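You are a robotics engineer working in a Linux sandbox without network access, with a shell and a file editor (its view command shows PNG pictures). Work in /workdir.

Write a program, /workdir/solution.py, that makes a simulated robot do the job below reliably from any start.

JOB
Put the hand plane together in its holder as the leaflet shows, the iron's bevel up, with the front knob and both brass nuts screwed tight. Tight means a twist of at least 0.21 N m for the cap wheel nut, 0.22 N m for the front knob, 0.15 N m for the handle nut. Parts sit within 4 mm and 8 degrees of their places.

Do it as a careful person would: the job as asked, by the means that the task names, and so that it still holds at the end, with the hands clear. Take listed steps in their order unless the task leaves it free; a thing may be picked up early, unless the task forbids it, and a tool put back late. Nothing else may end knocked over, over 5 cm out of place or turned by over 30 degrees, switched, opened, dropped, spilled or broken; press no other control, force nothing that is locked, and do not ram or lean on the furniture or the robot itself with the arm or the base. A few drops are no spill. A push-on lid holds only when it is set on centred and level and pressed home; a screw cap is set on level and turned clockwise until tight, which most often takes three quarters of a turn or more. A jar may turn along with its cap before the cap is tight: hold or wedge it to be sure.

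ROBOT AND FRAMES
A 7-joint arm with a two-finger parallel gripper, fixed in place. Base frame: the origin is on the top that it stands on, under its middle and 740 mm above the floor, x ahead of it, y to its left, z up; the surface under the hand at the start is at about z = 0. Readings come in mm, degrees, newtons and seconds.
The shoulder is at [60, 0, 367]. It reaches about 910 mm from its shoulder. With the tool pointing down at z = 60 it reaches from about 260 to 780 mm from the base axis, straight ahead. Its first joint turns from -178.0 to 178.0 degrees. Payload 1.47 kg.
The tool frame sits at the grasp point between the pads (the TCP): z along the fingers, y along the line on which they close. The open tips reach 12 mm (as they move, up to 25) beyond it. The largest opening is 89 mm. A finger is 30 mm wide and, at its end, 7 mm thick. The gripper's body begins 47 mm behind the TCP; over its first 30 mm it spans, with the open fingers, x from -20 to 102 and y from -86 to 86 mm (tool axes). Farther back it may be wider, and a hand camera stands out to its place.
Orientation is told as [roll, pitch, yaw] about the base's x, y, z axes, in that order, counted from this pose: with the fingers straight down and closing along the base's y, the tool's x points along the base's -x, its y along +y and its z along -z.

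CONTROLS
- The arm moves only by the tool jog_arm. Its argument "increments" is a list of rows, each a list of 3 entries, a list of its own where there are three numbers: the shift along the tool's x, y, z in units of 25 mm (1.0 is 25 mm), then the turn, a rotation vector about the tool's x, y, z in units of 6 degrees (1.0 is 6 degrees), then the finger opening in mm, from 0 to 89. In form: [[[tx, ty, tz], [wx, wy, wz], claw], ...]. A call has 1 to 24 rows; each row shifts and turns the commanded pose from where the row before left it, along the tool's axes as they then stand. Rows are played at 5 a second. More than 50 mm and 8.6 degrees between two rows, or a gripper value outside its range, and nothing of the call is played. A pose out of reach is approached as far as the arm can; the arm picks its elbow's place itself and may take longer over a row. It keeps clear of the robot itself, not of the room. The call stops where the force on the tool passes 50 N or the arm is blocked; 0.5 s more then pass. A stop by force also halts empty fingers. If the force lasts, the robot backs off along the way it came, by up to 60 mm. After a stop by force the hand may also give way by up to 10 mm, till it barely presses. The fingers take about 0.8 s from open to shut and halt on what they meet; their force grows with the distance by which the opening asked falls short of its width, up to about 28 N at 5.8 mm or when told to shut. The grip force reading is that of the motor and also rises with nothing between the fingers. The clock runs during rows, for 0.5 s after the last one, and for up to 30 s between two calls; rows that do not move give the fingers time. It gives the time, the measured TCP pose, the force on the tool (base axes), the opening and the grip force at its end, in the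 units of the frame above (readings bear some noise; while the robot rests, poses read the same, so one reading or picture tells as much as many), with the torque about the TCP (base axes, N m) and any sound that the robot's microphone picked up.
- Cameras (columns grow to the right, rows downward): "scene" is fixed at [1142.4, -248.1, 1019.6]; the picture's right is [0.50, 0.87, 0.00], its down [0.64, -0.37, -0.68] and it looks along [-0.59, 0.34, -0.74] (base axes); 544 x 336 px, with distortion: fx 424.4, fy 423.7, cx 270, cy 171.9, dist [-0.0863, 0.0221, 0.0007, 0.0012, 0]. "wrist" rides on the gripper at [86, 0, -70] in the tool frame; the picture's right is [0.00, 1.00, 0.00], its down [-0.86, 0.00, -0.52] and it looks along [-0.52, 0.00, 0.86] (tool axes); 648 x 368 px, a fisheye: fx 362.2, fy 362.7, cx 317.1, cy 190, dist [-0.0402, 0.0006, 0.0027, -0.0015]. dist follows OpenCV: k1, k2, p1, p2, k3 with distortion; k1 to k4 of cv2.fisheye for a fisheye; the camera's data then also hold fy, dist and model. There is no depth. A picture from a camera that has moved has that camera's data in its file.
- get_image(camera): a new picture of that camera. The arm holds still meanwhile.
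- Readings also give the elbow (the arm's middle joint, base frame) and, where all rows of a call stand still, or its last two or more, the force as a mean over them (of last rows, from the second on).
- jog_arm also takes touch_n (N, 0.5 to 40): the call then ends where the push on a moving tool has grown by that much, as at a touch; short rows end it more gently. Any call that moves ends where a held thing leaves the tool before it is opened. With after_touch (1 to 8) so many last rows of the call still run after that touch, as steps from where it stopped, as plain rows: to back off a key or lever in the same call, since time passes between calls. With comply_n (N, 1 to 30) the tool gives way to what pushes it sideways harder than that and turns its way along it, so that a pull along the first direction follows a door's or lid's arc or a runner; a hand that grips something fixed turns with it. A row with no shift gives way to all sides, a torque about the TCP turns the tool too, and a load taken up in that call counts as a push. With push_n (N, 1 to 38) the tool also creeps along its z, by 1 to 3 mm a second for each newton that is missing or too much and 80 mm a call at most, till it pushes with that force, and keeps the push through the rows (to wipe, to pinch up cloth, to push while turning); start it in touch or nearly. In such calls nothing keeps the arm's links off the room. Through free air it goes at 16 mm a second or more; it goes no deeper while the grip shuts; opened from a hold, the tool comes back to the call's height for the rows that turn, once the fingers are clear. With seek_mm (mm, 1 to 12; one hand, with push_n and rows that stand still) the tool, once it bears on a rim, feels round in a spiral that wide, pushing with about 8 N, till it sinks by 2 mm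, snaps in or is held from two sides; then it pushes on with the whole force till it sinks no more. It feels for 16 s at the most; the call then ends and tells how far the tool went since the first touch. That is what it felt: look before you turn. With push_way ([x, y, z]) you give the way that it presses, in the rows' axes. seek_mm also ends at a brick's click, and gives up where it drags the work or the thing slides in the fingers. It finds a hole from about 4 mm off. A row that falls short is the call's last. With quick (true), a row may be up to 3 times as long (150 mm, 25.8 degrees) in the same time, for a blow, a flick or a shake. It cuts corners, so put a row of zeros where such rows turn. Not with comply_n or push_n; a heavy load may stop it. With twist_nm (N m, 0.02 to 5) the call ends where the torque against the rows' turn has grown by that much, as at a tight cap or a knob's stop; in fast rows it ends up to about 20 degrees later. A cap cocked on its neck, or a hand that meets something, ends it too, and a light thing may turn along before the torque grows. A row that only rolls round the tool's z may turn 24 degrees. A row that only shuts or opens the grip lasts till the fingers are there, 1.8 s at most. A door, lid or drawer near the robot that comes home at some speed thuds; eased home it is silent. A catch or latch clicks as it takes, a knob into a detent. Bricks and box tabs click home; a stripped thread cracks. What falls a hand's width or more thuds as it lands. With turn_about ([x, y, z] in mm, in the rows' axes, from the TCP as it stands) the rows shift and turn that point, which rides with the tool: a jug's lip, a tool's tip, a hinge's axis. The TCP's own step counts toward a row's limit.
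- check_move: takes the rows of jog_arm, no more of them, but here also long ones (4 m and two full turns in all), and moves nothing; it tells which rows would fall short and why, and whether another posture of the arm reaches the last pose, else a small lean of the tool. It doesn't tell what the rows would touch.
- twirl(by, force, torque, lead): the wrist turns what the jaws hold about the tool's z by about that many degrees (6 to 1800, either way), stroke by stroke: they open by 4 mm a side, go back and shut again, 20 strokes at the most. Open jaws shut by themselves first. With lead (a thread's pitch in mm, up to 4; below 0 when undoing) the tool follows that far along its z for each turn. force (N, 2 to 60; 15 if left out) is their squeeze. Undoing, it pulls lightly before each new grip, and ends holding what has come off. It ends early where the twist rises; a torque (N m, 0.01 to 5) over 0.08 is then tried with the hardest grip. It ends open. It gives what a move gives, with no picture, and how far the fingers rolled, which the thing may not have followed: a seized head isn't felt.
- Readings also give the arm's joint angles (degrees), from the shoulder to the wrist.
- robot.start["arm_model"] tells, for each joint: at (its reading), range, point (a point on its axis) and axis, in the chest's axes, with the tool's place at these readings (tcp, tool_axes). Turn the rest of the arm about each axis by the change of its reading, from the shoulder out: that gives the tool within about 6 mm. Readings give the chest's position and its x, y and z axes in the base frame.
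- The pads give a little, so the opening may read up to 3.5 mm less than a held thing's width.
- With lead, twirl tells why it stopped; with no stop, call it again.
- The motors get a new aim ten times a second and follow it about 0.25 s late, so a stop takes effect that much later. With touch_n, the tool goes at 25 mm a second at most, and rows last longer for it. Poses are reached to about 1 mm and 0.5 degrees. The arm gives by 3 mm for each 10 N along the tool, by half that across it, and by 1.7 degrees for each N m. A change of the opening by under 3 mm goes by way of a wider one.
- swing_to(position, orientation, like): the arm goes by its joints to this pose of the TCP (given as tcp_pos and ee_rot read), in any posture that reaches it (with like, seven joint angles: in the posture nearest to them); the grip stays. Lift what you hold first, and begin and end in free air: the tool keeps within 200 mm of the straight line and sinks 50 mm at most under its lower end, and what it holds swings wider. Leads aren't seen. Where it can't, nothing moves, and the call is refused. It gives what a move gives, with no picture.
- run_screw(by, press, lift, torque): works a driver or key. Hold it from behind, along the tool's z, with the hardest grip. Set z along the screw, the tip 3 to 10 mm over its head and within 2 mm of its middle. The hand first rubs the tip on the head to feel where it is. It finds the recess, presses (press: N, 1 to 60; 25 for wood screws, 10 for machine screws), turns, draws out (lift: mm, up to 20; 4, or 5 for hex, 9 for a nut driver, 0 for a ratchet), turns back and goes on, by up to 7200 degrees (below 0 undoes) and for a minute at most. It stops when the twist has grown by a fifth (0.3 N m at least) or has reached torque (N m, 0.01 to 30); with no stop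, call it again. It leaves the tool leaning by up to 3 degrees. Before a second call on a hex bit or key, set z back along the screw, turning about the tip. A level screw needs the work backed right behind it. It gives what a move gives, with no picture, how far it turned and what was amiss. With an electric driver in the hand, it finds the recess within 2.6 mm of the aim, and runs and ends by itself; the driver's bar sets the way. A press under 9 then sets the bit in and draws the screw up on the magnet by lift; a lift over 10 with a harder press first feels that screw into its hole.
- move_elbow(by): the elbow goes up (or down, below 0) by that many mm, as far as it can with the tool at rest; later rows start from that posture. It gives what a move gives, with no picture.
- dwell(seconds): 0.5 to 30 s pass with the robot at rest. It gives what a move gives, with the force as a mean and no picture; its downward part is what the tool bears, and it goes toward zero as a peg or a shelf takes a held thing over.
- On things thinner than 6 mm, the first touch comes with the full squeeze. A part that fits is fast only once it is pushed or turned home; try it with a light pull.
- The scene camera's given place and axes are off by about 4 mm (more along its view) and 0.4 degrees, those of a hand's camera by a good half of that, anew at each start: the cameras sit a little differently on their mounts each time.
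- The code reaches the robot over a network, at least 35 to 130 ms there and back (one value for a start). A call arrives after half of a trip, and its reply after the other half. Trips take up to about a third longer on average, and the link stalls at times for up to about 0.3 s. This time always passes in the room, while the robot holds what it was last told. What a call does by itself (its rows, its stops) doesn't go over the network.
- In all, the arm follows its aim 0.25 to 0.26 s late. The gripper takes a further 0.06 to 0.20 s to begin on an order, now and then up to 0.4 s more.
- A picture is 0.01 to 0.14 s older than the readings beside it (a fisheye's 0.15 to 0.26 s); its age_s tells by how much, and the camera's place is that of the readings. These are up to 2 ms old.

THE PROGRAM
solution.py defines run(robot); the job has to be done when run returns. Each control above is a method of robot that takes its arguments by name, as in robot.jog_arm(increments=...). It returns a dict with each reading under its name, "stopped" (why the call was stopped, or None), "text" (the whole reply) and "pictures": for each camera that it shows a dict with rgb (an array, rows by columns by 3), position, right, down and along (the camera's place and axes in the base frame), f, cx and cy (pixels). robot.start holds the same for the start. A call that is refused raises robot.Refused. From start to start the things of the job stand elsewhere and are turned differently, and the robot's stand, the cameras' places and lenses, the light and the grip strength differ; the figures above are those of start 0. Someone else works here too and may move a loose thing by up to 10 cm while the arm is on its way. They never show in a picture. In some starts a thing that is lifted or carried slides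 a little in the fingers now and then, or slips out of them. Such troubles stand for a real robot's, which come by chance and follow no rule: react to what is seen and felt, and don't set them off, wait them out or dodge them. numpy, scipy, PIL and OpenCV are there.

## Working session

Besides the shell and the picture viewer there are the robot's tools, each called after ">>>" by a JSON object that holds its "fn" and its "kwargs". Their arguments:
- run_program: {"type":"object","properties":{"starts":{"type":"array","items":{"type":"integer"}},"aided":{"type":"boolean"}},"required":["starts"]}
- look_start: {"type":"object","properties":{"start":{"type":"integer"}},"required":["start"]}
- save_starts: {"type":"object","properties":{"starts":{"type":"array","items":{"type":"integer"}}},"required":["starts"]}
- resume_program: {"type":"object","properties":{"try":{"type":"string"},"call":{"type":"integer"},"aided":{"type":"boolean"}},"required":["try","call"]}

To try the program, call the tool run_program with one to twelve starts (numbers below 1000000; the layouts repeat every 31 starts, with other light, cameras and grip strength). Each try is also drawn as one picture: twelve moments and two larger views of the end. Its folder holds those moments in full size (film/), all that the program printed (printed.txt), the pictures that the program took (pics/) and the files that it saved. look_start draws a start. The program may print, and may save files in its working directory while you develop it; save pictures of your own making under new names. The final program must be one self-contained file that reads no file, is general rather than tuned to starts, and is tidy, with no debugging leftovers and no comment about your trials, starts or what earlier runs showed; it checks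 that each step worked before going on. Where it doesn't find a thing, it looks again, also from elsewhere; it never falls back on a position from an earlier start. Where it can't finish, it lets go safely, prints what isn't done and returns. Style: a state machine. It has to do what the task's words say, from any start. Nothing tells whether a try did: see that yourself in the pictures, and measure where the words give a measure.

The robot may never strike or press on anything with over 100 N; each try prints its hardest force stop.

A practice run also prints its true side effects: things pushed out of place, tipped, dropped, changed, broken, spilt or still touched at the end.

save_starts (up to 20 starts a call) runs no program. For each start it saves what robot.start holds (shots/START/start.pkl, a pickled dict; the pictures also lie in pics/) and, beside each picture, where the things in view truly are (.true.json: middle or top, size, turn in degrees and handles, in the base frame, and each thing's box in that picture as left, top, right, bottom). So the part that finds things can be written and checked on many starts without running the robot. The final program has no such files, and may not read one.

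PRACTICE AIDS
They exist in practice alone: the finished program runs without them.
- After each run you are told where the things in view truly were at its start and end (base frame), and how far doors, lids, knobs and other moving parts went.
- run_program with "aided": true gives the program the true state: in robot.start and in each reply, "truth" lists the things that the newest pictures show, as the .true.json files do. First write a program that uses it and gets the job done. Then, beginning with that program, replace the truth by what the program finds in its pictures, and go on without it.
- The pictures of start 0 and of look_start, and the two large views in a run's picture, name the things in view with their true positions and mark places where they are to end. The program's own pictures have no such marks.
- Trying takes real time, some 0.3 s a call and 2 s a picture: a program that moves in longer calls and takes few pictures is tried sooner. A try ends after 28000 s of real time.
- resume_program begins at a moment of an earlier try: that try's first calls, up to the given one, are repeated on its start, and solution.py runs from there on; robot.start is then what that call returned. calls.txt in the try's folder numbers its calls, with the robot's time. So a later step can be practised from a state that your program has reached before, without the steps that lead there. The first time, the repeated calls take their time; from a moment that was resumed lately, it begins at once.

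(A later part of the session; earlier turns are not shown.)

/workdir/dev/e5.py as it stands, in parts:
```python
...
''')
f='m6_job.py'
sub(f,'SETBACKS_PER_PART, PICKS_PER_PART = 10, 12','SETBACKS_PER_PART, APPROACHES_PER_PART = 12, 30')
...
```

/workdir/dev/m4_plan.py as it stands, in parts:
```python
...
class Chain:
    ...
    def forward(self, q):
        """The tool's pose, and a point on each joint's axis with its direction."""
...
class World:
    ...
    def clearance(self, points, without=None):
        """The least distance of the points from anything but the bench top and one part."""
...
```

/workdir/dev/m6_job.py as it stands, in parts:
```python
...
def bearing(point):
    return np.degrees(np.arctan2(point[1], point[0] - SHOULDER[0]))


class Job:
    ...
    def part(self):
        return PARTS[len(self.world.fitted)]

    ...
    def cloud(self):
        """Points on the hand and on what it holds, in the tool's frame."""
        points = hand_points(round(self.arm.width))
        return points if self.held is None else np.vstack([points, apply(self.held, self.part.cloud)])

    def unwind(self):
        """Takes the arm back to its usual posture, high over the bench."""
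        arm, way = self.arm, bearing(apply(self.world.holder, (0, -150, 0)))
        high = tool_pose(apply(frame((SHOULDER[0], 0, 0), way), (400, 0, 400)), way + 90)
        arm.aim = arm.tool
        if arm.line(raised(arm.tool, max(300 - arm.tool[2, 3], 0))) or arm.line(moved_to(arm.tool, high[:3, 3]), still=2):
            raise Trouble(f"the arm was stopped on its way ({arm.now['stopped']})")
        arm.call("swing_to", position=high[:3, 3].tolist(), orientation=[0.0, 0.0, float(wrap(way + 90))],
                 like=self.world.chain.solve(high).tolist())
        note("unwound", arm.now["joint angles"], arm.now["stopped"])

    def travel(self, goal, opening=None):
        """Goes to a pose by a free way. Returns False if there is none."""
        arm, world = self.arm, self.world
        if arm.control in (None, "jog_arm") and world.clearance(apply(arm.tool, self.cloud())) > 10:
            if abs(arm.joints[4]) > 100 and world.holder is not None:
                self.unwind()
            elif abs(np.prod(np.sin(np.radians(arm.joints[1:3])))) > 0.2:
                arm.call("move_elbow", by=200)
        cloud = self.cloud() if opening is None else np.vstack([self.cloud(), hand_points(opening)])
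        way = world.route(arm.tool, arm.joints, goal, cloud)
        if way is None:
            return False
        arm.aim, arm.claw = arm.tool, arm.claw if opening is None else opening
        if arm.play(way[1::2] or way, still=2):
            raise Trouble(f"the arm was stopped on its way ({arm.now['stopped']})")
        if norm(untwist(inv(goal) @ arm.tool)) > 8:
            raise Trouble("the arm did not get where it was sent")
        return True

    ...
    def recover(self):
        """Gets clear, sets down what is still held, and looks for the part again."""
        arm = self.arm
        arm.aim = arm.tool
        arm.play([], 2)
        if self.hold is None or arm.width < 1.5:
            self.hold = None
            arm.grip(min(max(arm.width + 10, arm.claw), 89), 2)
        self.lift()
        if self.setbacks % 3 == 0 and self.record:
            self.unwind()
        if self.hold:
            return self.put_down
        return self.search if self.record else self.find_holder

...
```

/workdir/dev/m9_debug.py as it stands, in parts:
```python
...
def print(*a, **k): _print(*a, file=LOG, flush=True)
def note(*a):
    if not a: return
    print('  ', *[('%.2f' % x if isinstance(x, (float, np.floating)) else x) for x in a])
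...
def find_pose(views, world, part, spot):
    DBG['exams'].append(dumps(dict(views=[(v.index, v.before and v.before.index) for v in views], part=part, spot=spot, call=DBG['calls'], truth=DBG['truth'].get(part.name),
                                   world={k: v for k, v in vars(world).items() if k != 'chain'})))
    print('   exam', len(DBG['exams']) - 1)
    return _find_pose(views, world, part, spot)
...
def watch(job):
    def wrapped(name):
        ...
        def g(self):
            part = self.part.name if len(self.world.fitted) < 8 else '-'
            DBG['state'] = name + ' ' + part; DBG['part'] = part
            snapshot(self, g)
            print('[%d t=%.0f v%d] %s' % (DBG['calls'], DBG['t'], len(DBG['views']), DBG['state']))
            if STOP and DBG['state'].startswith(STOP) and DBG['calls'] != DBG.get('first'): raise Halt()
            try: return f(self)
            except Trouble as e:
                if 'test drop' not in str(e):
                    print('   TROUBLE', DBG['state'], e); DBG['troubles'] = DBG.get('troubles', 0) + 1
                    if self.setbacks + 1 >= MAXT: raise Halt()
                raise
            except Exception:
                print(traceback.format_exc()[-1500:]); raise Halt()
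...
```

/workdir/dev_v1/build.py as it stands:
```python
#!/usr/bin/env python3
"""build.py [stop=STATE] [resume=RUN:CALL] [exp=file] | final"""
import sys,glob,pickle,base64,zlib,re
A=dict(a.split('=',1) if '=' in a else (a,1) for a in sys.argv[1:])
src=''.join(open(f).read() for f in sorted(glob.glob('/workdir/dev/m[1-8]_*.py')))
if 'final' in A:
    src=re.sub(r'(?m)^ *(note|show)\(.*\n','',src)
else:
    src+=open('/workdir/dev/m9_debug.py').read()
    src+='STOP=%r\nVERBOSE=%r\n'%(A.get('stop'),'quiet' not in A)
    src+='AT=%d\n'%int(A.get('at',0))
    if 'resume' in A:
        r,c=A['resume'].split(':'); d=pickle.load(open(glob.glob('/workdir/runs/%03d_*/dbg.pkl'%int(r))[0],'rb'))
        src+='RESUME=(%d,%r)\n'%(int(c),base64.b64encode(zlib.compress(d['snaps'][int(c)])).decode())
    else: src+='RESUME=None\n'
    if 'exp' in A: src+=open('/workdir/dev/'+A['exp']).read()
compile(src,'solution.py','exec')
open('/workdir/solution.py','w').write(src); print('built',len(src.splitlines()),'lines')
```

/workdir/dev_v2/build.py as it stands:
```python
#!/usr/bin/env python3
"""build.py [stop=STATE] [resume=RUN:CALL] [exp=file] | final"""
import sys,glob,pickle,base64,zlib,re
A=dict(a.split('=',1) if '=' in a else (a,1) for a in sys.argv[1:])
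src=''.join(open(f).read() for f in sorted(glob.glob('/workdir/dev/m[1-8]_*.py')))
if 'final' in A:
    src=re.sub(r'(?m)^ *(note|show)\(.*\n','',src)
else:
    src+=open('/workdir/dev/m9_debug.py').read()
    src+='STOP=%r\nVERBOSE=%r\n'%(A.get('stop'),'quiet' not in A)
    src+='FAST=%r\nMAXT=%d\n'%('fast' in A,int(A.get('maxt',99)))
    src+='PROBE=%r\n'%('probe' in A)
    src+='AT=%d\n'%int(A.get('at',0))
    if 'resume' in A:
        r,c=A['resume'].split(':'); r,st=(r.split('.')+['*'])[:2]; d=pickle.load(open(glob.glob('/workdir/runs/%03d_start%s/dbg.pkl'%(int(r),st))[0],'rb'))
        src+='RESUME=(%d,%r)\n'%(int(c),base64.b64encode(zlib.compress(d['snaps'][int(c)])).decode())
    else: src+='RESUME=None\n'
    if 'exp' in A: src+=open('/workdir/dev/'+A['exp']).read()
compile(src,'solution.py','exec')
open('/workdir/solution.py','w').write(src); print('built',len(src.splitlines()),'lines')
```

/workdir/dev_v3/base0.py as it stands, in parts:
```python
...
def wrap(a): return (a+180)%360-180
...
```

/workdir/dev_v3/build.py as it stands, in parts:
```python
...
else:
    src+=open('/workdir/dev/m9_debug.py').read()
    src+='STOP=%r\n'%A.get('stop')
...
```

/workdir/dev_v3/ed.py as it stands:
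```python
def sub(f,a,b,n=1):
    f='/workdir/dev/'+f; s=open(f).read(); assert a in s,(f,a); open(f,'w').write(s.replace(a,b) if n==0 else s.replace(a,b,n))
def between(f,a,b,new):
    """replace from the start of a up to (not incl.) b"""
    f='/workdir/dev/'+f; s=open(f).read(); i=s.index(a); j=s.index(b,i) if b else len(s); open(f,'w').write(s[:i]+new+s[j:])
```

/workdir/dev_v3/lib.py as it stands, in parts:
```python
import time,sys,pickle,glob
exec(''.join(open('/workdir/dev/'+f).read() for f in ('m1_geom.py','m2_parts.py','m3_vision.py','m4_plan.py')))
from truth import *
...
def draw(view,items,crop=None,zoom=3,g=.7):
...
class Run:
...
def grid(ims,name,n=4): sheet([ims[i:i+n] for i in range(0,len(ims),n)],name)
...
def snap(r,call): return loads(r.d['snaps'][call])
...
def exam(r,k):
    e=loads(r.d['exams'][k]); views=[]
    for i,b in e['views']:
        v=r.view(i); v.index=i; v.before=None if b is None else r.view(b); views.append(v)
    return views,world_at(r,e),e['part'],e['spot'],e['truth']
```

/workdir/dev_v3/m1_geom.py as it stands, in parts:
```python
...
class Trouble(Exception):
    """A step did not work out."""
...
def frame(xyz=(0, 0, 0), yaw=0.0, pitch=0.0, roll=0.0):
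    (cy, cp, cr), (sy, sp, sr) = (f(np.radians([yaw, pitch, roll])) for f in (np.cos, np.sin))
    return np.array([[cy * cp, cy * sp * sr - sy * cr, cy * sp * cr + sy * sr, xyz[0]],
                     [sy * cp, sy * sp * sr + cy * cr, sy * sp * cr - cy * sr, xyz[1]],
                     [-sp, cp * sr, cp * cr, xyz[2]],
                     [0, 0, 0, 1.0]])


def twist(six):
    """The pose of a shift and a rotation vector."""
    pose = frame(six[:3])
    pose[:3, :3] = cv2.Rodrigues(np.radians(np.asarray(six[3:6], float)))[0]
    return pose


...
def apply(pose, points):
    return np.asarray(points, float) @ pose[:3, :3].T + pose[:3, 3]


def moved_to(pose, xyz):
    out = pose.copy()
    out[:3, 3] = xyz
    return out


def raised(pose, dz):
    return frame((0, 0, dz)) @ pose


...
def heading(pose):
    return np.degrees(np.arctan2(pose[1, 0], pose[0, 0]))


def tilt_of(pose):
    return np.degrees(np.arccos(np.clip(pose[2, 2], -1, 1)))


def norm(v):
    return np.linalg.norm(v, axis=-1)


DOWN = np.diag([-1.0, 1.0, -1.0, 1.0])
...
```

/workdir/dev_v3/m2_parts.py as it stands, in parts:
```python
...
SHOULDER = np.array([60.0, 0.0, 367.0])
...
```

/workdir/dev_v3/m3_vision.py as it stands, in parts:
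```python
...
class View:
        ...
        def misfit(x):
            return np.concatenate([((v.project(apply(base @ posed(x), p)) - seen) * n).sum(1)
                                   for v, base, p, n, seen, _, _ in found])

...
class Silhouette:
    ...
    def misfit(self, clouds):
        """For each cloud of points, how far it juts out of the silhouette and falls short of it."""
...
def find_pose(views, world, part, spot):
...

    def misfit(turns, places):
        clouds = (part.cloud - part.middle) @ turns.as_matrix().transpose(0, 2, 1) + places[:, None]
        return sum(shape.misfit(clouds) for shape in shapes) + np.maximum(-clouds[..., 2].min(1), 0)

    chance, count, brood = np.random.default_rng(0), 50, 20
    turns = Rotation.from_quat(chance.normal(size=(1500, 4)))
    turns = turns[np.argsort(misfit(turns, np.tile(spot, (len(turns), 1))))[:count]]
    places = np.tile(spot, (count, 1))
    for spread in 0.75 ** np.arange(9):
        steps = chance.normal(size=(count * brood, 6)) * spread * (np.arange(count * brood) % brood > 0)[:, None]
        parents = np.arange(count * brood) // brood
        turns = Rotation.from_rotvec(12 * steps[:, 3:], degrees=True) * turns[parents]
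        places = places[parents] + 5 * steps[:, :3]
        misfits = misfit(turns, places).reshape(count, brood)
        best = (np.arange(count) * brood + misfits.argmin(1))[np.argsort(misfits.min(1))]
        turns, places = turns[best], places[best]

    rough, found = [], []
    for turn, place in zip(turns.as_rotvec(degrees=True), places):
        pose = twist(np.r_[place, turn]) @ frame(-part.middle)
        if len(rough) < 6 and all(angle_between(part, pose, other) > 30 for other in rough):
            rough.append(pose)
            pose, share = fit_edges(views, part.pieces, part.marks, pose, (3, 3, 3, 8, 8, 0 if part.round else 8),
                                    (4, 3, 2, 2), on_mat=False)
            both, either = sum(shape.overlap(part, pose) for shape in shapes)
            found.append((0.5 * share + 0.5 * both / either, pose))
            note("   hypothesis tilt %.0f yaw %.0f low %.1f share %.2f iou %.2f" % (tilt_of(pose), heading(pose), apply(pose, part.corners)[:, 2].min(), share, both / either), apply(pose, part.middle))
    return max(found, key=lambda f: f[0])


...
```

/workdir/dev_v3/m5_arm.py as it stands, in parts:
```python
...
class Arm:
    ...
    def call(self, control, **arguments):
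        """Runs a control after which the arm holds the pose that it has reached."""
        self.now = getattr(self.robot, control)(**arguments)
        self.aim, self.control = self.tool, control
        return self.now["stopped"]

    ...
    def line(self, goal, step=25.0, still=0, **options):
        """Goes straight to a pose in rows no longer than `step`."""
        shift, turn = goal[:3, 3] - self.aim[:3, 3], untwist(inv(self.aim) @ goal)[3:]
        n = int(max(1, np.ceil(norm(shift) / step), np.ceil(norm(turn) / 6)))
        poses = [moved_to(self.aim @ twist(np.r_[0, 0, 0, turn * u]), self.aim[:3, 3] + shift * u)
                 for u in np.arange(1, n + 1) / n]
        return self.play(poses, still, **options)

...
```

```bash
cd /workdir/dev; grep -n -A12 "^\[560" ../runs/024_start18/log.txt | cut -c1-160; grep -A30 "^\[693" ../runs/024_start18/log.txt | cut -c1-160 | head -34; tail -12 ../runs/024_start18/calls.txt | cut -c1-250; cat > t14.py <<'E'
from lib import *
r=Run('24.18')
print(snap(r,275)['chain']['range'].T)
for c in sorted(r.d['snaps']):
    d=snap(r,c)
    if c>540: print(c,d['state'],np.round(d['arm']['now']['joint angles']),np.round(d['arm']['now']['tcp_pos']),np.round(d['arm']['now']['ee_rot']))
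E
python3 t14.py
```

```text
185:[560 t=959 v70] search cap wheel nut
186-      truth cap wheel nut [529.0, 116.0, 14.0] -98.0 0 [0.0, 28.0]
187-   examine [531.69 119.29  10.  ]
188-   exam 6
189-      hypothesis tilt 177 yaw -99 low 16.3 share 0.77 iou 0.89 [529.48 115.4   30.84]
190-      hypothesis tilt 134 yaw 172 low 4.7 share 0.36 iou 0.81 [531.98 112.87  24.76]
191-      hypothesis tilt 150 yaw 99 low 7.8 share 0.40 iou 0.83 [526.03 116.15  27.  ]
192-   found 0.83 71 72 73
193-[571 t=986 v74] resume cap wheel nut
194-[571 t=986 v74] approach cap wheel nut
195-   grasp False w 29 lean 40.00 cost 26.67 stood False
196-[573 t=996 v74] pick cap wheel nut
197-   located [529.95 115.18] -99.30 0.35
[693 t=1208 v100] search mouth lever
      truth mouth lever [359.0, 288.0, 16.0] -78.0 0 [6.0, 26.0]
   examine [359.9  290.56  10.  ]
   exam 9
      hypothesis tilt 1 yaw -78 low 5.7 share 0.85 iou 0.92 [359.47 288.53  15.93]
      hypothesis tilt 155 yaw -79 low 1.0 share 0.44 iou 0.80 [359.08 291.04   5.13]
      hypothesis tilt 38 yaw 95 low -0.6 share 0.26 iou 0.78 [361.32 289.22  21.92]
      hypothesis tilt 10 yaw 103 low 2.6 share 0.42 iou 0.79 [360.61 289.44  16.38]
      hypothesis tilt 171 yaw 100 low 0.3 share 0.23 iou 0.74 [360.06 292.04   7.56]
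   found 0.88 100 101 102 103 104 105
[710 t=1239 v106] resume mouth lever
[710 t=1239 v106] approach mouth lever
   grasp False w 5.30 lean 50.39 cost 10.00 stood False
[712 t=1253 v106] pick mouth lever
   located [359.58 288.14] -78.03 0.67
   gripped 6.60 27.00 [0.0, 0.0, 1.3] [-0.38  0.09 -0.16  0.14 -0.3  -0.13]
      truth mouth lever [361.0, 290.0, 16.0] -73.0 2 [5.0, 27.0]
   lifted 6.10 [0.6, -0.3, 0.1]
[720 t=1263 v108] put_down mouth lever
      truth-held [ 1.6  1.9 -0.9] yaw 6 tilt 3/1
   hold 0.00 0.65 match 0.90 width 6.10 gap 34.07
Traceback (most recent call last):
  File "solution.py", line 1874, in g
    try: return f(self)
                ~^^^^^^
  File "solution.py", line 1619, in put_down
    if self.travel(raised(tool, 30)):
       ~~~~~~~~~~~^^^^^^^^^^^^^^^^^^
  File "solution.py", line 1318, in travel
    self.unwind()
    ~~~~~~~~~~~^^
712 1253.0 s jog_arm
713 1254.5 s jog_arm
714 1254.6 s get_image
715 1256.9 s jog_arm
716 1257.9 s jog_arm
717 1258.8 s jog_arm
718 1260.2 s jog_arm
719 1260.3 s get_image
720 1262.9 s jog_arm
721 1263.0 s get_image
722 1265.6 s jog_arm
723 1268.1 s jog_arm
[[-175. -116. -175.   -3. -175.  -95. -175.]
 [ 175.  118.  175.  181.  175.  178.  175.]]
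541 pick [-15.  44.  32. 101.  10.  55. -66.] [551. 207. 120.] [ -28.   18. -114.]
552 put_down [-11.  46.  33. 106.  11.  46. -64.] [517. 250.  82.] [ -28.   18. -114.]
560 search [ 16.  78. -10.  38.  10. 108.  -1.] [574. 126.  70.] [   0.  -43. -170.]
571 approach [ 14.  25.  -3. 117.   3.  39.  35.] [568. 101. 144.] [ -0.  -1. 154.]
573 pick [ 36.  18.  -4. 140. -84.  36. -37.] [466. 159. 115.] [ -0. -40. -34.]
582 put_down [ 30.  11.  -6. 138. -78.  33. -53.] [518. 122. 172.] [ -0. -40. -34.]
590 search [ -15.   83.   32.   39.    1.  112. -140.] [567.  92.  91.] [ -0.  60. -34.]
602 approach [ 18.  23.  -6. 120.   5.  38.  33.] [550. 115. 144.] [  0.  -1. 156.]
603 pick [ 23.  20.  -7. 128.   5.  32.  46.] [516. 127. 131.] [ -0.   0. 146.]
616 put_down [ 24.  28.  -8. 127.   8.  25.  43.] [516. 128.  76.] [ -0.   0. 146.]
624 search [ 48.  56. -17. 152.  23. -78.  33.] [481. 112.  94.] [-10.  60. 170.]
638 approach [ 25.  26. -15. 116.  11.  40.  29.] [568. 100. 143.] [  0.  -1. 154.]
640 pick [ 31.  20. -17. 126.  10.  35.  42.] [529. 114. 144.] [ -0.  -0. 144.]
652 carry [ 28.  28. -14. 125.  14.  28.  39.] [528. 113.  88.] [ -0.  -0. 144.]
653 insert [ 62.  35. -22. 112.  20.  37. 117.] [470. 350. 106.] [-0.  0. 90.]
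664 tighten [ 61.  37. -21. 112.  22.  36. 116.] [468. 350.  89.] [ 0. -0. 90.]
666 release [ 68.  39. -29. 111.  30.  37. 156.] [468. 350.  88.] [ 0.  0. 44.]
668 inspect [ 71.  33. -33. 112.  26.  43. 159.] [467. 349. 138.] [ 0. -0. 44.]
679 approach [ 42.  27. -17.  99.  14.  57.  65.] [560. 275. 228.] [ -0.  -4. 134.]
681 pick [ 66.   6. -24. 150.   6.  25. 157.] [337. 241. 127.] [ 0.  0. 60.]
688 carry [ 64.  18. -19. 149.  22.  16. 145.] [337. 240.  72.] [ 0.  0. 60.]
691 recover [ 54.  22.  -7. 140.   8.  19. 100.] [353. 295.  73.] [ -0.   0. 120.]
693 search [ 54.  22.  -7. 140.   8.  19. 100.] [353. 295.  73.] [ -0.   0. 120.]
710 approach [ 32.  14.   8. 132.  -3.  34.  38.] [404. 293. 148.] [  -0.   -1. -176.]
712 pick [  59.    7.    9.  164. -129.   44.   -4.] [270. 273. 112.] [  8. -50.  13.]
720 put_down [  55.   18.    2.  151. -139.   42.   -4.] [341. 303.  92.] [  7. -50.  13.]
```

```bash
cd /workdir/dev; cat > e6.py <<'E'
from ed import *
f='m6_job.py'
between(f,'    def unwind(self):','    def travel(self','''    def unwind(self):
        """Turns a twisted wrist back, high over the bench and nearly straight so that the hand swings little."""
        arm, way = self.arm, bearing(apply(self.world.holder, (0, -150, 0)))
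        high = apply(frame((SHOULDER[0], 0, 0), way), (400, 0, 400))
        arm.aim = arm.tool
        if arm.line(raised(arm.tool, max(300 - arm.tool[2, 3], 0))) or arm.line(moved_to(arm.tool, high), still=2):
            raise Trouble(f"the arm was stopped on its way ({arm.now['stopped']})")
        *upper, roll, bend, spin = arm.now["joint angles"]
        for wrist in ((roll, np.copysign(12, bend), spin), (0, 12, np.clip(wrap(spin + roll), -150, 150))):
            q = np.r_[upper, wrist]
            tool = self.world.chain.forward(q)[0] @ DOWN
            arm.call("swing_to", position=tool[:3, 3].tolist(), like=q.tolist(),
                     orientation=Rotation.from_matrix(tool[:3, :3]).as_euler("xyz", degrees=True).tolist())
            note("unwound", arm.now["joint angles"], arm.now["stopped"])

''')
sub(f,'''        if self.setbacks % 3 == 0 and self.record:
            self.unwind()
''','')
sub('m9_debug.py',"except Trouble as e:","except (Trouble, self.robot.Refused) as e:")
f='m3_vision.py'
sub(f,'''        return sum(shape.misfit(clouds) for shape in shapes) + np.maximum(-clouds[..., 2].min(1), 0)

''','''        lowest = clouds[..., 2].min(1)
        return sum(shape.misfit(clouds) for shape in shapes) + np.maximum(-lowest, 0.3 * alone * lowest)

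    alone = world.clearance(spot[None] * (1, 1, 0)) > part.size / 2 + 5
''')
sub(f,'''            found.append((0.5 * share + 0.5 * both / either, pose))
''','''            points = apply(pose, part.skin[::4])
            afloat = max(min(points[:, 2].min(), world.clearance(points)) - 2, -points[:, 2].min() - 2, 0)
            found.append((0.5 * share + 0.5 * both / either - 0.02 * afloat, pose))
''')
E
python3 e6.py; cat > t13.py <<'E'
from lib import *
r=Run('24.18')
for k in range(len(r.d['exams'])):
    views,w,p,spot,t=exam(r,k)
    if k!=6: note=lambda *a:0
    else: note=print
    sc,pose=find_pose(views,w,p,spot)
    print(k,p.name,'%.2f'%sc,apply(pose,p.middle),'%.0f %.0f'%(heading(pose),tilt_of(pose)),t['centre'],t['yaw'],t['tilt'])
    if k==6:
        print([v.pose[:3,2] for v in views])
        grid([draw(v,[(p.pieces,p.marks,pose,(255,0,0))],crop=400,zoom=5) for v in views],'o',3)
E
python3 t13.py
```

```text
      hypothesis tilt 12 yaw 152 low -2.9 share 0.49 iou 0.92 [330.16 291.7    8.31]
      hypothesis tilt 13 yaw -28 low -0.2 share 0.82 iou 0.93 [330.11 291.58   7.95]
      hypothesis tilt 166 yaw -29 low -2.5 share 0.68 iou 0.91 [329.83 291.5    8.28]
      hypothesis tilt 170 yaw 152 low -0.8 share 0.43 iou 0.92 [330.7  291.54   7.28]
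0 plane iron 0.87 [330.11 291.58   7.95] -28 13 [330.0, 292.0, 8.0] -28.0 12
      hypothesis tilt 11 yaw -33 low 0.1 share 0.84 iou 0.92 [330.3  287.95   7.52]
      hypothesis tilt 172 yaw -33 low -0.9 share 0.70 iou 0.91 [330.27 288.12   6.96]
      hypothesis tilt 170 yaw 147 low -0.7 share 0.45 iou 0.92 [330.57 288.01   6.92]
      hypothesis tilt 11 yaw 147 low 0.0 share 0.57 iou 0.90 [329.69 288.67   8.41]
1 plane iron 0.88 [330.3  287.95   7.52] -33 11 [330.0, 288.0, 7.0] -32.0 11
      hypothesis tilt 3 yaw 147 low -1.6 share 0.52 iou 0.93 [530.57  92.08   4.12]
      hypothesis tilt 1 yaw -33 low -0.1 share 0.85 iou 0.94 [530.69  92.25   2.67]
      hypothesis tilt 179 yaw -33 low -0.1 share 0.82 iou 0.93 [530.53  92.35   2.74]
      hypothesis tilt 179 yaw 148 low -0.3 share 0.49 iou 0.93 [530.57  92.08   2.89]
2 plane iron 0.89 [530.69  92.25   2.67] -33 1 [531.0, 92.0, 3.0] -33.0 0
      hypothesis tilt 4 yaw -12 low 1.6 share 0.89 iou 0.92 [316.05 355.45  15.92]
      hypothesis tilt 156 yaw -14 low -0.5 share 0.55 iou 0.85 [321.95 354.16  14.24]
      hypothesis tilt 170 yaw 180 low -0.7 share 0.28 iou 0.73 [311.03 354.66  14.78]
      hypothesis tilt 30 yaw 147 low -0.6 share 0.23 iou 0.72 [310.66 358.29  14.6 ]
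      hypothesis tilt 29 yaw -170 low -0.4 share 0.20 iou 0.72 [308.35 354.06  16.61]
      hypothesis tilt 173 yaw 149 low -0.6 share 0.22 iou 0.75 [313.71 355.25  12.99]
3 lever cap 0.90 [316.05 355.45  15.92] -12 4 [316.0, 356.0, 15.0] -12.0 8
      hypothesis tilt 1 yaw -12 low -0.1 share 0.92 iou 0.95 [530.48 116.    11.73]
      hypothesis tilt 162 yaw -10 low -2.4 share 0.24 iou 0.86 [531.9  116.39   9.76]
      hypothesis tilt 173 yaw 165 low 0.4 share 0.21 iou 0.70 [526.79 115.26   9.05]
      hypothesis tilt 21 yaw 147 low 0.3 share 0.24 iou 0.71 [526.28 120.23  14.65]
      hypothesis tilt 172 yaw -163 low -0.3 share 0.21 iou 0.68 [520.98 114.16   9.1 ]
      hypothesis tilt 14 yaw -170 low 0.4 share 0.16 iou 0.69 [522.14 114.61  14.2 ]
4 lever cap 0.93 [530.48 116.    11.73] -12 1 [530.0, 116.0, 10.0] -12.0 12
      hypothesis tilt 65 yaw 142 low 0.4 share 0.89 iou 0.90 [510.32 268.78  12.28]
      hypothesis tilt 79 yaw 78 low -0.5 share 0.30 iou 0.73 [513.56 263.18  13.05]
5 cap wheel nut 0.90 [510.32 268.78  12.28] 142 65 [510.0, 269.0, 12.0] -28.0 65
      hypothesis tilt 133 yaw -131 low 0.7 share 0.28 iou 0.75 [530.25 112.53  20.79]
      hypothesis tilt 129 yaw 123 low 0.6 share 0.34 iou 0.74 [528.77 112.84  20.56]
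      hypothesis tilt 136 yaw 11 low 2.7 share 0.32 iou 0.76 [525.56 116.77  22.68]
      hypothesis tilt 141 yaw -146 low 1.8 share 0.30 iou 0.73 [531.   118.25  21.71]
6 cap wheel nut 0.54 [528.77 112.84  20.56] 123 129 [529.0, 116.0, 14.0] -98.0 0
[array([ 0.04, -0.54, -0.84]), array([ 0.44,  0.3 , -0.84]), array([-0.48,  0.24, -0.84])]
(403, 1209, 3)
      hypothesis tilt 67 yaw 178 low 0.8 share 0.79 iou 0.90 [509.22 131.55  12.7 ]
      hypothesis tilt 76 yaw 26 low -1.1 share 0.30 iou 0.69 [515.16 129.63  12.11]
      hypothesis tilt 71 yaw -13 low 0.6 share 0.31 iou 0.68 [512.11 126.39  13.07]
      hypothesis tilt 47 yaw 27 low -1.9 share 0.30 iou 0.68 [514.85 129.58  12.49]
7 cap wheel nut 0.84 [509.22 131.55  12.7 ] 178 67 [509.0, 131.0, 12.0] -114.0 65
      hypothesis tilt 127 yaw 31 low 0.1 share 0.33 iou 0.71 [529.46 111.14  20.04]
      hypothesis tilt 127 yaw -71 low 1.4 share 0.35 iou 0.77 [525.64 113.45  21.35]
      hypothesis tilt 118 yaw 174 low 0.4 share 0.32 iou 0.72 [526.68 116.39  19.61]
      hypothesis tilt 125 yaw 41 low 1.5 share 0.32 iou 0.77 [531.81 113.06  21.3 ]
      hypothesis tilt 129 yaw -151 low 1.3 share 0.32 iou 0.74 [531.08 116.32  21.23]
      hypothesis tilt 134 yaw -118 low 1.7 share 0.30 iou 0.74 [531.88 116.12  21.78]
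8 cap wheel nut 0.56 [525.64 113.45  21.35] -71 127 [529.0, 114.0, 14.0] -70.0 0
      hypothesis tilt 1 yaw -78 low 5.7 share 0.85 iou 0.92 [359.47 288.53  15.93]
      hypothesis tilt 155 yaw -79 low 1.0 share 0.44 iou 0.80 [359.08 291.04   5.13]
      hypothesis tilt 38 yaw 95 low -0.6 share 0.26 iou 0.78 [361.32 289.22  21.92]
      hypothesis tilt 10 yaw 103 low 2.6 share 0.42 iou 0.79 [360.61 289.44  16.38]
      hypothesis tilt 171 yaw 100 low 0.3 share 0.23 iou 0.74 [360.06 292.04   7.56]
9 mouth lever 0.88 [359.47 288.53  15.93] -78 1 [359.0, 288.0, 16.0] -78.0 0
```

View /workdir/pics/o.png

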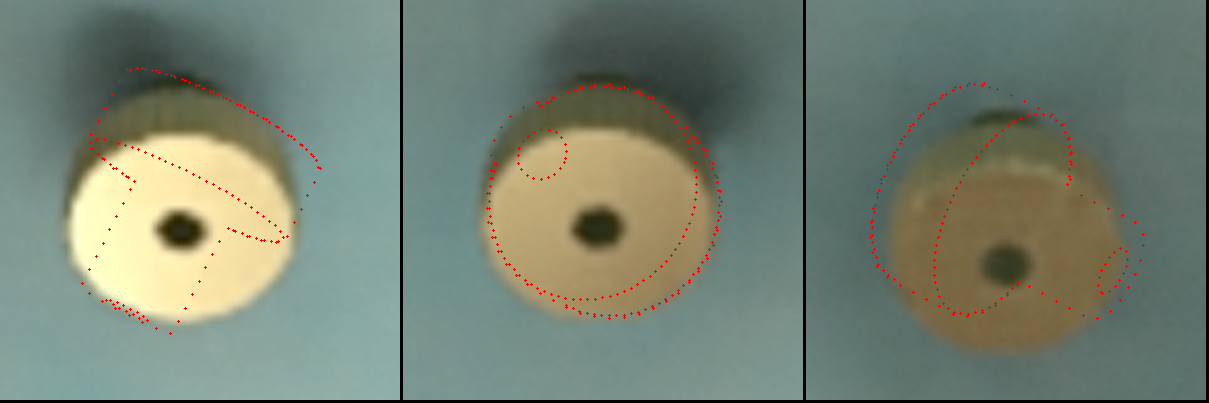

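```bash
cd /workdir/dev; cat > e7.py <<'E'
from ed import *
f='m3_vision.py'
between(f,'''    def misfit(turns, places):''','''    for spread in 0.75''','''    def clouds_at(turns, places):
        return (part.cloud - centre) @ turns.as_matrix().transpose(0, 2, 1) + places[:, None]

    def misfit(turns, places):
        clouds = clouds_at(turns, places)
        lowest = clouds[..., 2].min(1)
        return sum(shape.misfit(clouds) for shape in shapes) + np.maximum(-lowest, 0.3 * alone * lowest)

    centre, alone = part.cloud.mean(0), world.clearance(spot[None] * (1, 1, 0)) > part.size / 2 + 5
    chance, count, brood = np.random.default_rng(0), 50, 20
    turns = Rotation.concatenate([Rotation.from_rotvec(np.arange(0, 360, 10)[:, None] * Z, degrees=True),
                                  Rotation.from_quat(chance.normal(size=(1500, 4)))])
    places = np.tile(spot, (len(turns), 1))
    lowest = clouds_at(turns, places)[..., 2].min(1)
    places[:, 2] -= lowest if alone else np.minimum(lowest, 0)
    axes, best = turns.as_matrix()[:, :, 2 * part.round:], []
    for index in np.argsort(misfit(turns, places)):
        if len(best) < count and np.all(norm(axes[best] - axes[index]).max(-1, initial=0) > 0.15):
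            best.append(index)
    turns, places = turns[best], places[best]
''')
sub(f,'''        pose = twist(np.r_[place, turn]) @ frame(-part.middle)
''','''        pose = twist(np.r_[place, turn]) @ frame(-centre)
''')
sub(f,"both / either - 0.02 * afloat, pose))","both / either - 0.02 * afloat + 0.02 * (tilt_of(pose) < 45), pose))")
E
python3 e7.py; cat > t13.py <<'E'
from lib import *
import lib
for n in sys.argv[1:]:
  r=Run(n)
  for k in range(len(r.d['exams'])):
    views,w,p,spot,t=exam(r,k); H=[]
    lib.note=lambda *a:H.append(a[0]); t0=time.time()
    sc,pose=find_pose(views,w,p,spot)
    if pose is None: print(n,k,p.name,'none'); continue
    print(n,k,p.name,'%.2f'%sc,apply(pose,p.middle).round(0),'%.0f %.0f'%(heading(pose),tilt_of(pose)),t and (t['centre'],t['yaw'],t['tilt']),'%.1fs'%(time.time()-t0),'BAD' if t and norm(apply(pose,p.middle)-t['centre'])>3.5 else '')
E
python3 t13.py 24.18 23.18 23.2
```

```text
24.18 0 plane iron 0.89 [330. 292.   8.] -28 12 ([330.0, 292.0, 8.0], -28.0, 12) 2.6s 
24.18 1 plane iron 0.90 [330. 288.   8.] -33 11 ([330.0, 288.0, 7.0], -32.0, 11) 2.3s 
24.18 2 plane iron 0.91 [531.  92.   3.] -33 1 ([531.0, 92.0, 3.0], -33.0, 0) 1.2s 
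24.18 3 lever cap 0.93 [316. 356.  16.] -13 4 ([316.0, 356.0, 15.0], -12.0, 8) 2.5s 
24.18 4 lever cap 0.95 [530. 116.  12.] -12 2 ([530.0, 116.0, 10.0], -12.0, 12) 1.0s 
24.18 5 cap wheel nut 0.89 [510. 269.  12.] 143 65 ([510.0, 269.0, 12.0], -28.0, 65) 3.0s 
24.18 6 cap wheel nut 0.95 [529. 116.  14.] 60 1 ([529.0, 116.0, 14.0], -98.0, 0) 1.4s 
24.18 7 cap wheel nut 0.86 [509. 131.  13.] 11 65 ([509.0, 131.0, 12.0], -114.0, 65) 1.6s 
24.18 8 cap wheel nut 0.96 [529. 114.  14.] -60 0 ([529.0, 114.0, 14.0], -70.0, 0) 1.4s 
24.18 9 mouth lever 0.90 [360. 289.  16.] -78 1 ([359.0, 288.0, 16.0], -78.0, 0) 2.8s 
23.18 0 depth adjuster 0.68 [517. 352.  28.] -1 75 ([517.0, 352.0, 27.0], 0.0, 90) 2.9s 
23.18 1 depth adjuster 0.74 [530. 120.   8.] -2 97 ([530.0, 119.0, 8.0], -2.0, 90) 1.5s 
23.18 2 depth adjuster 0.82 [528. 115.  10.] -4 2 ([528.0, 114.0, 10.0], -4.0, 0) 1.5s 
23.18 3 plane iron 0.91 [342. 295.  11.] -25 20 ([342.0, 295.0, 11.0], -26.0, 19) 2.7s 
23.18 4 plane iron 0.91 [343. 295.  11.] -27 19 ([343.0, 295.0, 11.0], -27.0, 19) 2.4s 
23.18 5 plane iron 0.91 [342. 293.  11.] -29 18 ([342.0, 292.0, 10.0], -29.0, 18) 2.8s 
23.2 0 depth adjuster none
23.2 1 depth adjuster 0.66 [460. 344.  24.] -60 81 ([461.0, 344.0, 24.0], -60.0, 86) 2.7s 
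23.2 2 depth adjuster 0.74 [515. 215.   9.] -48 88 ([515.0, 215.0, 8.0], -48.0, 90) 1.5s 
23.2 3 depth adjuster 0.77 [545.   7.   8.] 7 92 ([546.0, 7.0, 8.0], 7.0, 90) 1.5s 
23.2 4 depth adjuster 0.78 [549.  -9.  10.] 33 2 ([549.0, -9.0, 10.0], 34.0, 0) 1.5s 
23.2 5 plane iron 0.93 [266. 239.   3.] 3 1 ([266.0, 239.0, 3.0], 3.0, 0) 2.9s 
23.2 6 lever cap 0.96 [153. 345.  11.] -10 1 ([154.0, 345.0, 10.0], -10.0, 12) 1.4s 
23.2 7 cap wheel nut 0.81 [365. 340.  53.] -11 2 ([365.0, 340.0, 53.0], 108.0, 0) 3.6s 
23.2 8 cap wheel nut 0.91 [342. 224.  13.] -90 66 ([342.0, 224.0, 12.0], 79.0, 65) 1.2s 
23.2 9 cap wheel nut 0.92 [342. 224.  13.] -95 66 ([342.0, 224.0, 12.0], 79.0, 65) 1.1s 
23.2 10 cap wheel nut 0.91 [343. 224.  13.] -74 66 ([342.0, 224.0, 12.0], 79.0, 65) 1.1s 
```

```bash
cd /workdir/dev; ./build.py fast drop=0.05,1 parts=4,5,6,7 maxt=6
```

```text
built 1944 lines
```

>>> {"fn": "run_program", "kwargs": {"starts": [6,7,8,11,12,13], "aided": true}}

```text
start 6: the program ran to its end; ended at 325 s after 171 calls; force stops 0; side effects: none; picture: runs/025_start6/film.png
truly, at the start (base frame, mm): depth adjuster middle [296.0, 249.0, 10.0], turned -42.0 degrees; plane iron middle [21.0, 273.0, 16.0], turned -13.0 degrees; lever cap middle [98.0, 487.0, 10.0], turned -33.0 degrees; mouth lever middle [758.0, 270.0, 10.0], turned 53.0 degrees; plane handle middle [389.0, 262.0, 50.0], turned 170.0 degrees; cap wheel nut middle [379.0, 203.0, 14.0], turned -157.0 degrees; front knob middle [479.0, 197.0, 27.0], turned 27.0 degrees; handle nut middle [609.0, 164.0, 8.0], turned 35.0 degrees; plane body middle [350.0, 350.0, 67.0], turned 0.0 degrees; leaflet middle [384.0, 565.0, 133.0], turned 2.0 degrees; iron rest middle [22.0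, 273.0, 7.0], turned -13.0 degrees
truly, at the end (base frame, mm): depth adjuster middle [380.0, 350.0, 22.0], turned 0.0 degrees; plane iron middle [19.0, 231.0, 11.0], turned -5.0 degrees; lever cap middle [98.0, 487.0, 10.0], turned -33.0 degrees; mouth lever middle [758.0, 270.0, 10.0], turned 53.0 degrees; plane handle middle [389.0, 262.0, 50.0], turned 170.0 degrees; cap wheel nut middle [379.0, 203.0, 14.0], turned -157.0 degrees; front knob middle [479.0, 197.0, 27.0], turned 27.0 degrees; handle nut middle [609.0, 164.0, 8.0], turned 35.0 degrees; iron rest middle [20.0, 270.0, 7.0], turned -11.0 degrees; plane body middle [350.0, 350.0, 67.0], turned 0.0 degrees; leaflet middle [384.0, 565.0, 133.0], turned 2.0 degrees
TROUBLE pick plane iron the fingers did not close on it ; TROUBLE nudge plane iron the hand does not get to it ; TROUBLE nudge plane iron the hand does not get to it ; TROUBLE nudge plane iron the hand does not get to it ; TROUBLE nudge plane iron the hand does not get to it ; TROUBLE nudge plane iron the hand does not get to it ; END calls 171 t 325.1 pictures 55 cpu 52 ; FITTED 1 troubles 6

start 7: the program ran to its end; ended at 1542 s after 830 calls; force stops 0; side effects: lp nut on the floor; picture: runs/025_start7/film.png
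truly, at the start (base frame, mm): depth adjuster middle [308.0, -121.0, 10.0], turned -177.0 degrees; plane iron middle [188.0, -21.0, 16.0], turned -37.0 degrees; lever cap middle [385.0, 94.0, 10.0], turned -8.0 degrees; mouth lever middle [624.0, -387.0, 10.0], turned -49.0 degrees; plane handle middle [776.0, -363.0, 50.0], turned -25.0 degrees; cap wheel nut middle [334.0, -187.0, 14.0], turned 67.0 degrees; front knob middle [472.0, -361.0, 27.0], turned -74.0 degrees; handle nut middle [583.0, -462.0, 8.0], turned 71.0 degrees; leaflet middle [683.0, -19.0, 133.0], turned -43.0 degrees; plane body middle [495.0, -141.0, 67.0], turned -45.0 degrees; iron rest middle [188.0, -22.0, 7.0], turned -37.0 degrees
truly, at the end (base frame, mm): depth adjuster middle [515.0, -161.0, 22.0], turned -45.0 degrees; plane iron middle [484.0, -131.0, 25.0], turned -45.0 degrees; lever cap middle [480.0, -126.0, 37.0], turned -45.0 degrees; mouth lever middle [413.0, -58.0, 28.0], turned -46.0 degrees; plane handle middle [570.0, -216.0, 68.0], turned -45.0 degrees; cap wheel nut middle [472.0, -118.0, 59.0], turned -84.0 degrees; front knob middle [420.0, -67.0, 53.0], turned -74.0 degrees; iron rest middle [188.0, -22.0, 7.0], turned -37.0 degrees; plane body middle [494.0, -141.0, 67.0], turned -45.0 degrees; leaflet middle [683.0, -19.0, 133.0], turned -43.0 degrees
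 the way to it ; TROUBLE pick plane handle the fingers met something on the way to it ; TROUBLE search handle nut it is not to be seen ; TROUBLE search handle nut it is not to be seen ; TROUBLE search handle nut it is not to be seen ; TROUBLE search handle nut it is not to be seen ; TROUBLE search handle nut it is not to be seen ; END calls 830 t 1541.7 pictures 205 cpu 1273 ; FITTED 7 troubles 11

start 8: the program ran to its end; ended at 607 s after 276 calls; force stops 0; side effects: none; picture: runs/025_start8/film.png
truly, at the start (base frame, mm): depth adjuster middle [394.0, 250.0, 10.0], turned -39.0 degrees; plane iron middle [151.0, 268.0, 16.0], turned 1.0 degrees; lever cap middle [118.0, 346.0, 10.0], turned 8.0 degrees; mouth lever middle [528.0, 102.0, 10.0], turned 86.0 degrees; plane handle middle [796.0, 332.0, 50.0], turned -41.0 degrees; cap wheel nut middle [428.0, 120.0, 14.0], turned -98.0 degrees; front knob middle [568.0, 233.0, 27.0], turned 62.0 degrees; handle nut middle [614.0, 140.0, 8.0], turned -98.0 degrees; plane body middle [450.0, 350.0, 67.0], turned 0.0 degrees; iron rest middle [152.0, 268.0, 7.0], turned 1.0 degrees; leaflet middle [412.0, 538.0, 133.0], turned 8.0 degrees
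truly, at the end (base frame, mm): depth adjuster middle [453.0, 216.0, 10.0], turned -38.0 degrees; plane iron middle [151.0, 268.0, 16.0], turned 1.0 degrees; mouth lever middle [528.0, 102.0, 10.0], turned 86.0 degrees; plane handle middle [796.0, 332.0, 50.0], turned -41.0 degrees; cap wheel nut middle [428.0, 120.0, 14.0], turned -98.0 degrees; front knob middle [568.0, 233.0, 27.0], turned 62.0 degrees; handle nut middle [614.0, 140.0, 8.0], turned -98.0 degrees; plane body middle [450.0, 350.0, 67.0], turned 0.0 degrees; leaflet middle [412.0, 538.0, 133.0], turned 8.0 degrees
pth adjuster the hand does not get to it ; TROUBLE nudge depth adjuster the hand does not get to it ; TROUBLE nudge depth adjuster the hand does not get to it ; TROUBLE nudge depth adjuster the hand does not get to it ; TROUBLE nudge depth adjuster the hand does not get to it ; TROUBLE nudge depth adjuster the hand does not get to it ; END calls 276 t 607.3 pictures 87 cpu 92 ; FITTED 0 troubles 6

start 11: the program ran to its end; ended at 1103 s after 663 calls; force stops 0; side effects: none; picture: runs/025_start11/film.png
truly, at the start (base frame, mm): depth adjuster middle [524.0, -2.0, 10.0], turned -46.0 degrees; plane iron middle [205.0, 115.0, 16.0], turned 29.0 degrees; lever cap middle [245.0, 263.0, 10.0], turned -4.0 degrees; mouth lever middle [749.0, 185.0, 10.0], turned -172.0 degrees; plane handle middle [720.0, 310.0, 50.0], turned -149.0 degrees; cap wheel nut middle [552.0, 120.0, 14.0], turned -114.0 degrees; front knob middle [666.0, 148.0, 27.0], turned -8.0 degrees; handle nut middle [667.0, 41.0, 8.0], turned -46.0 degrees; plane body middle [500.0, 250.0, 67.0], turned 0.0 degrees; leaflet middle [471.0, 454.0, 133.0], turned 0.0 degrees; iron rest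 middle [206.0, 116.0, 7.0], turned 29.0 degrees
truly, at the end (base frame, mm): depth adjuster middle [528.0, 250.0, 22.0], turned -1.0 degrees; plane iron middle [485.0, 250.0, 25.0], turned 0.0 degrees; lever cap middle [479.0, 251.0, 37.0], turned 0.0 degrees; mouth lever middle [383.0, 251.0, 28.0], turned 0.0 degrees; plane handle middle [606.0, 250.0, 68.0], turned 0.0 degrees; cap wheel nut middle [468.0, 250.0, 59.0], turned 170.0 degrees; front knob middle [395.0, 251.0, 53.0], turned 109.0 degrees; handle nut middle [606.0, 250.0, 125.0], turned 5.0 degrees; plane body middle [500.0, 250.0, 67.0], turned 0.0 degrees; leaflet middle [471.0, 454.0, 133.0], turned 0.0 degrees; iron rest middle [206.0, 116.0, 7.0], turned 29.0 degrees
TROUBLE inspect front knob it is not seen in its seat ; TROUBLE pick plane handle the fingers met something on the way to it ; END calls 663 t 1102.8 pictures 163 cpu 75 ; FITTED 8 troubles 2

start 12: the program ran to its end; ended at 1041 s after 426 calls; force stops 0; side effects: none; picture: runs/025_start12/film.png
truly, at the start (base frame, mm): depth adjuster middle [356.0, 158.0, 10.0], turned -82.0 degrees; plane iron middle [185.0, 214.0, 16.0], turned -4.0 degrees; lever cap middle [232.0, 303.0, 10.0], turned -18.0 degrees; mouth lever middle [253.0, 134.0, 10.0], turned -101.0 degrees; plane handle middle [798.0, 282.0, 50.0], turned -94.0 degrees; cap wheel nut middle [475.0, 124.0, 14.0], turned -85.0 degrees; front knob middle [603.0, 99.0, 27.0], turned -132.0 degrees; handle nut middle [761.0, 116.0, 8.0], turned -18.0 degrees; leaflet middle [411.0, 493.0, 133.0], turned -3.0 degrees
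truly, at the end (base frame, mm): depth adjuster middle [412.0, 137.0, 10.0], turned -52.0 degrees; plane iron middle [185.0, 214.0, 16.0], turned -4.0 degrees; lever cap middle [232.0, 303.0, 10.0], turned -18.0 degrees; mouth lever middle [253.0, 134.0, 10.0], turned -101.0 degrees; plane handle middle [798.0, 282.0, 50.0], turned -94.0 degrees; cap wheel nut middle [475.0, 124.0, 14.0], turned -85.0 degrees; front knob middle [603.0, 99.0, 27.0], turned -132.0 degrees; handle nut middle [761.0, 116.0, 8.0], turned -18.0 degrees; plane body middle [500.0, 300.0, 67.0], turned 0.0 degrees; iron rest middle [186.0, 214.0, 7.0], turned -4.0 degrees; leaflet middle [411.0, 493.0, 133.0], turned -3.0 degrees
TROUBLE pick depth adjuster the fingers did not close on it ; TROUBLE nudge depth adjuster the hand does not get to it ; TROUBLE nudge depth adjuster the hand does not get to it ; TROUBLE nudge depth adjuster the hand does not get to it ; TROUBLE nudge depth adjuster the hand does not get to it ; END calls 426 t 1041.0 pictures 152 cpu 131 ; FITTED 0 troubles 5

start 13: the program ran to its end; ended at 965 s after 598 calls; force stops 0; side effects: none; picture: runs/025_start13/film.png
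truly, at the start (base frame, mm): depth adjuster middle [242.0, 89.0, 10.0], turned 17.0 degrees; plane iron middle [180.0, -12.0, 16.0], turned -48.0 degrees; lever cap middle [342.0, 251.0, 10.0], turned -47.0 degrees; mouth lever middle [362.0, -147.0, 10.0], turned -164.0 degrees; plane handle middle [743.0, -187.0, 50.0], turned 135.0 degrees; cap wheel nut middle [343.0, 11.0, 14.0], turned -92.0 degrees; front knob middle [517.0, -227.0, 27.0], turned -121.0 degrees; handle nut middle [619.0, -249.0, 8.0], turned -85.0 degrees
truly, at the end (base frame, mm): depth adjuster middle [515.0, -20.0, 22.0], turned -45.0 degrees; plane iron middle [484.0, 11.0, 25.0], turned -45.0 degrees; lever cap middle [480.0, 15.0, 37.0], turned -45.0 degrees; mouth lever middle [412.0, 82.0, 28.0], turned -45.0 degrees; plane handle middle [570.0, -75.0, 68.0], turned -45.0 degrees; cap wheel nut middle [472.0, 23.0, 59.0], turned 179.0 degrees; front knob middle [420.0, 74.0, 53.0], turned 45.0 degrees; handle nut middle [570.0, -75.0, 125.0], turned 161.0 degrees; plane body middle [495.0, 0.0, 67.0], turned -45.0 degrees; leaflet middle [629.0, 139.0, 133.0], turned -40.0 degrees; iron rest middle [181.0, -12.0, 7.0], turned -48.0 degrees
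TROUBLE inspect front knob it is not seen in its seat ; TROUBLE carry plane handle there is no way to its seat ; END calls 598 t 965.0 pictures 151 cpu 69 ; FITTED 8 troubles 2
```

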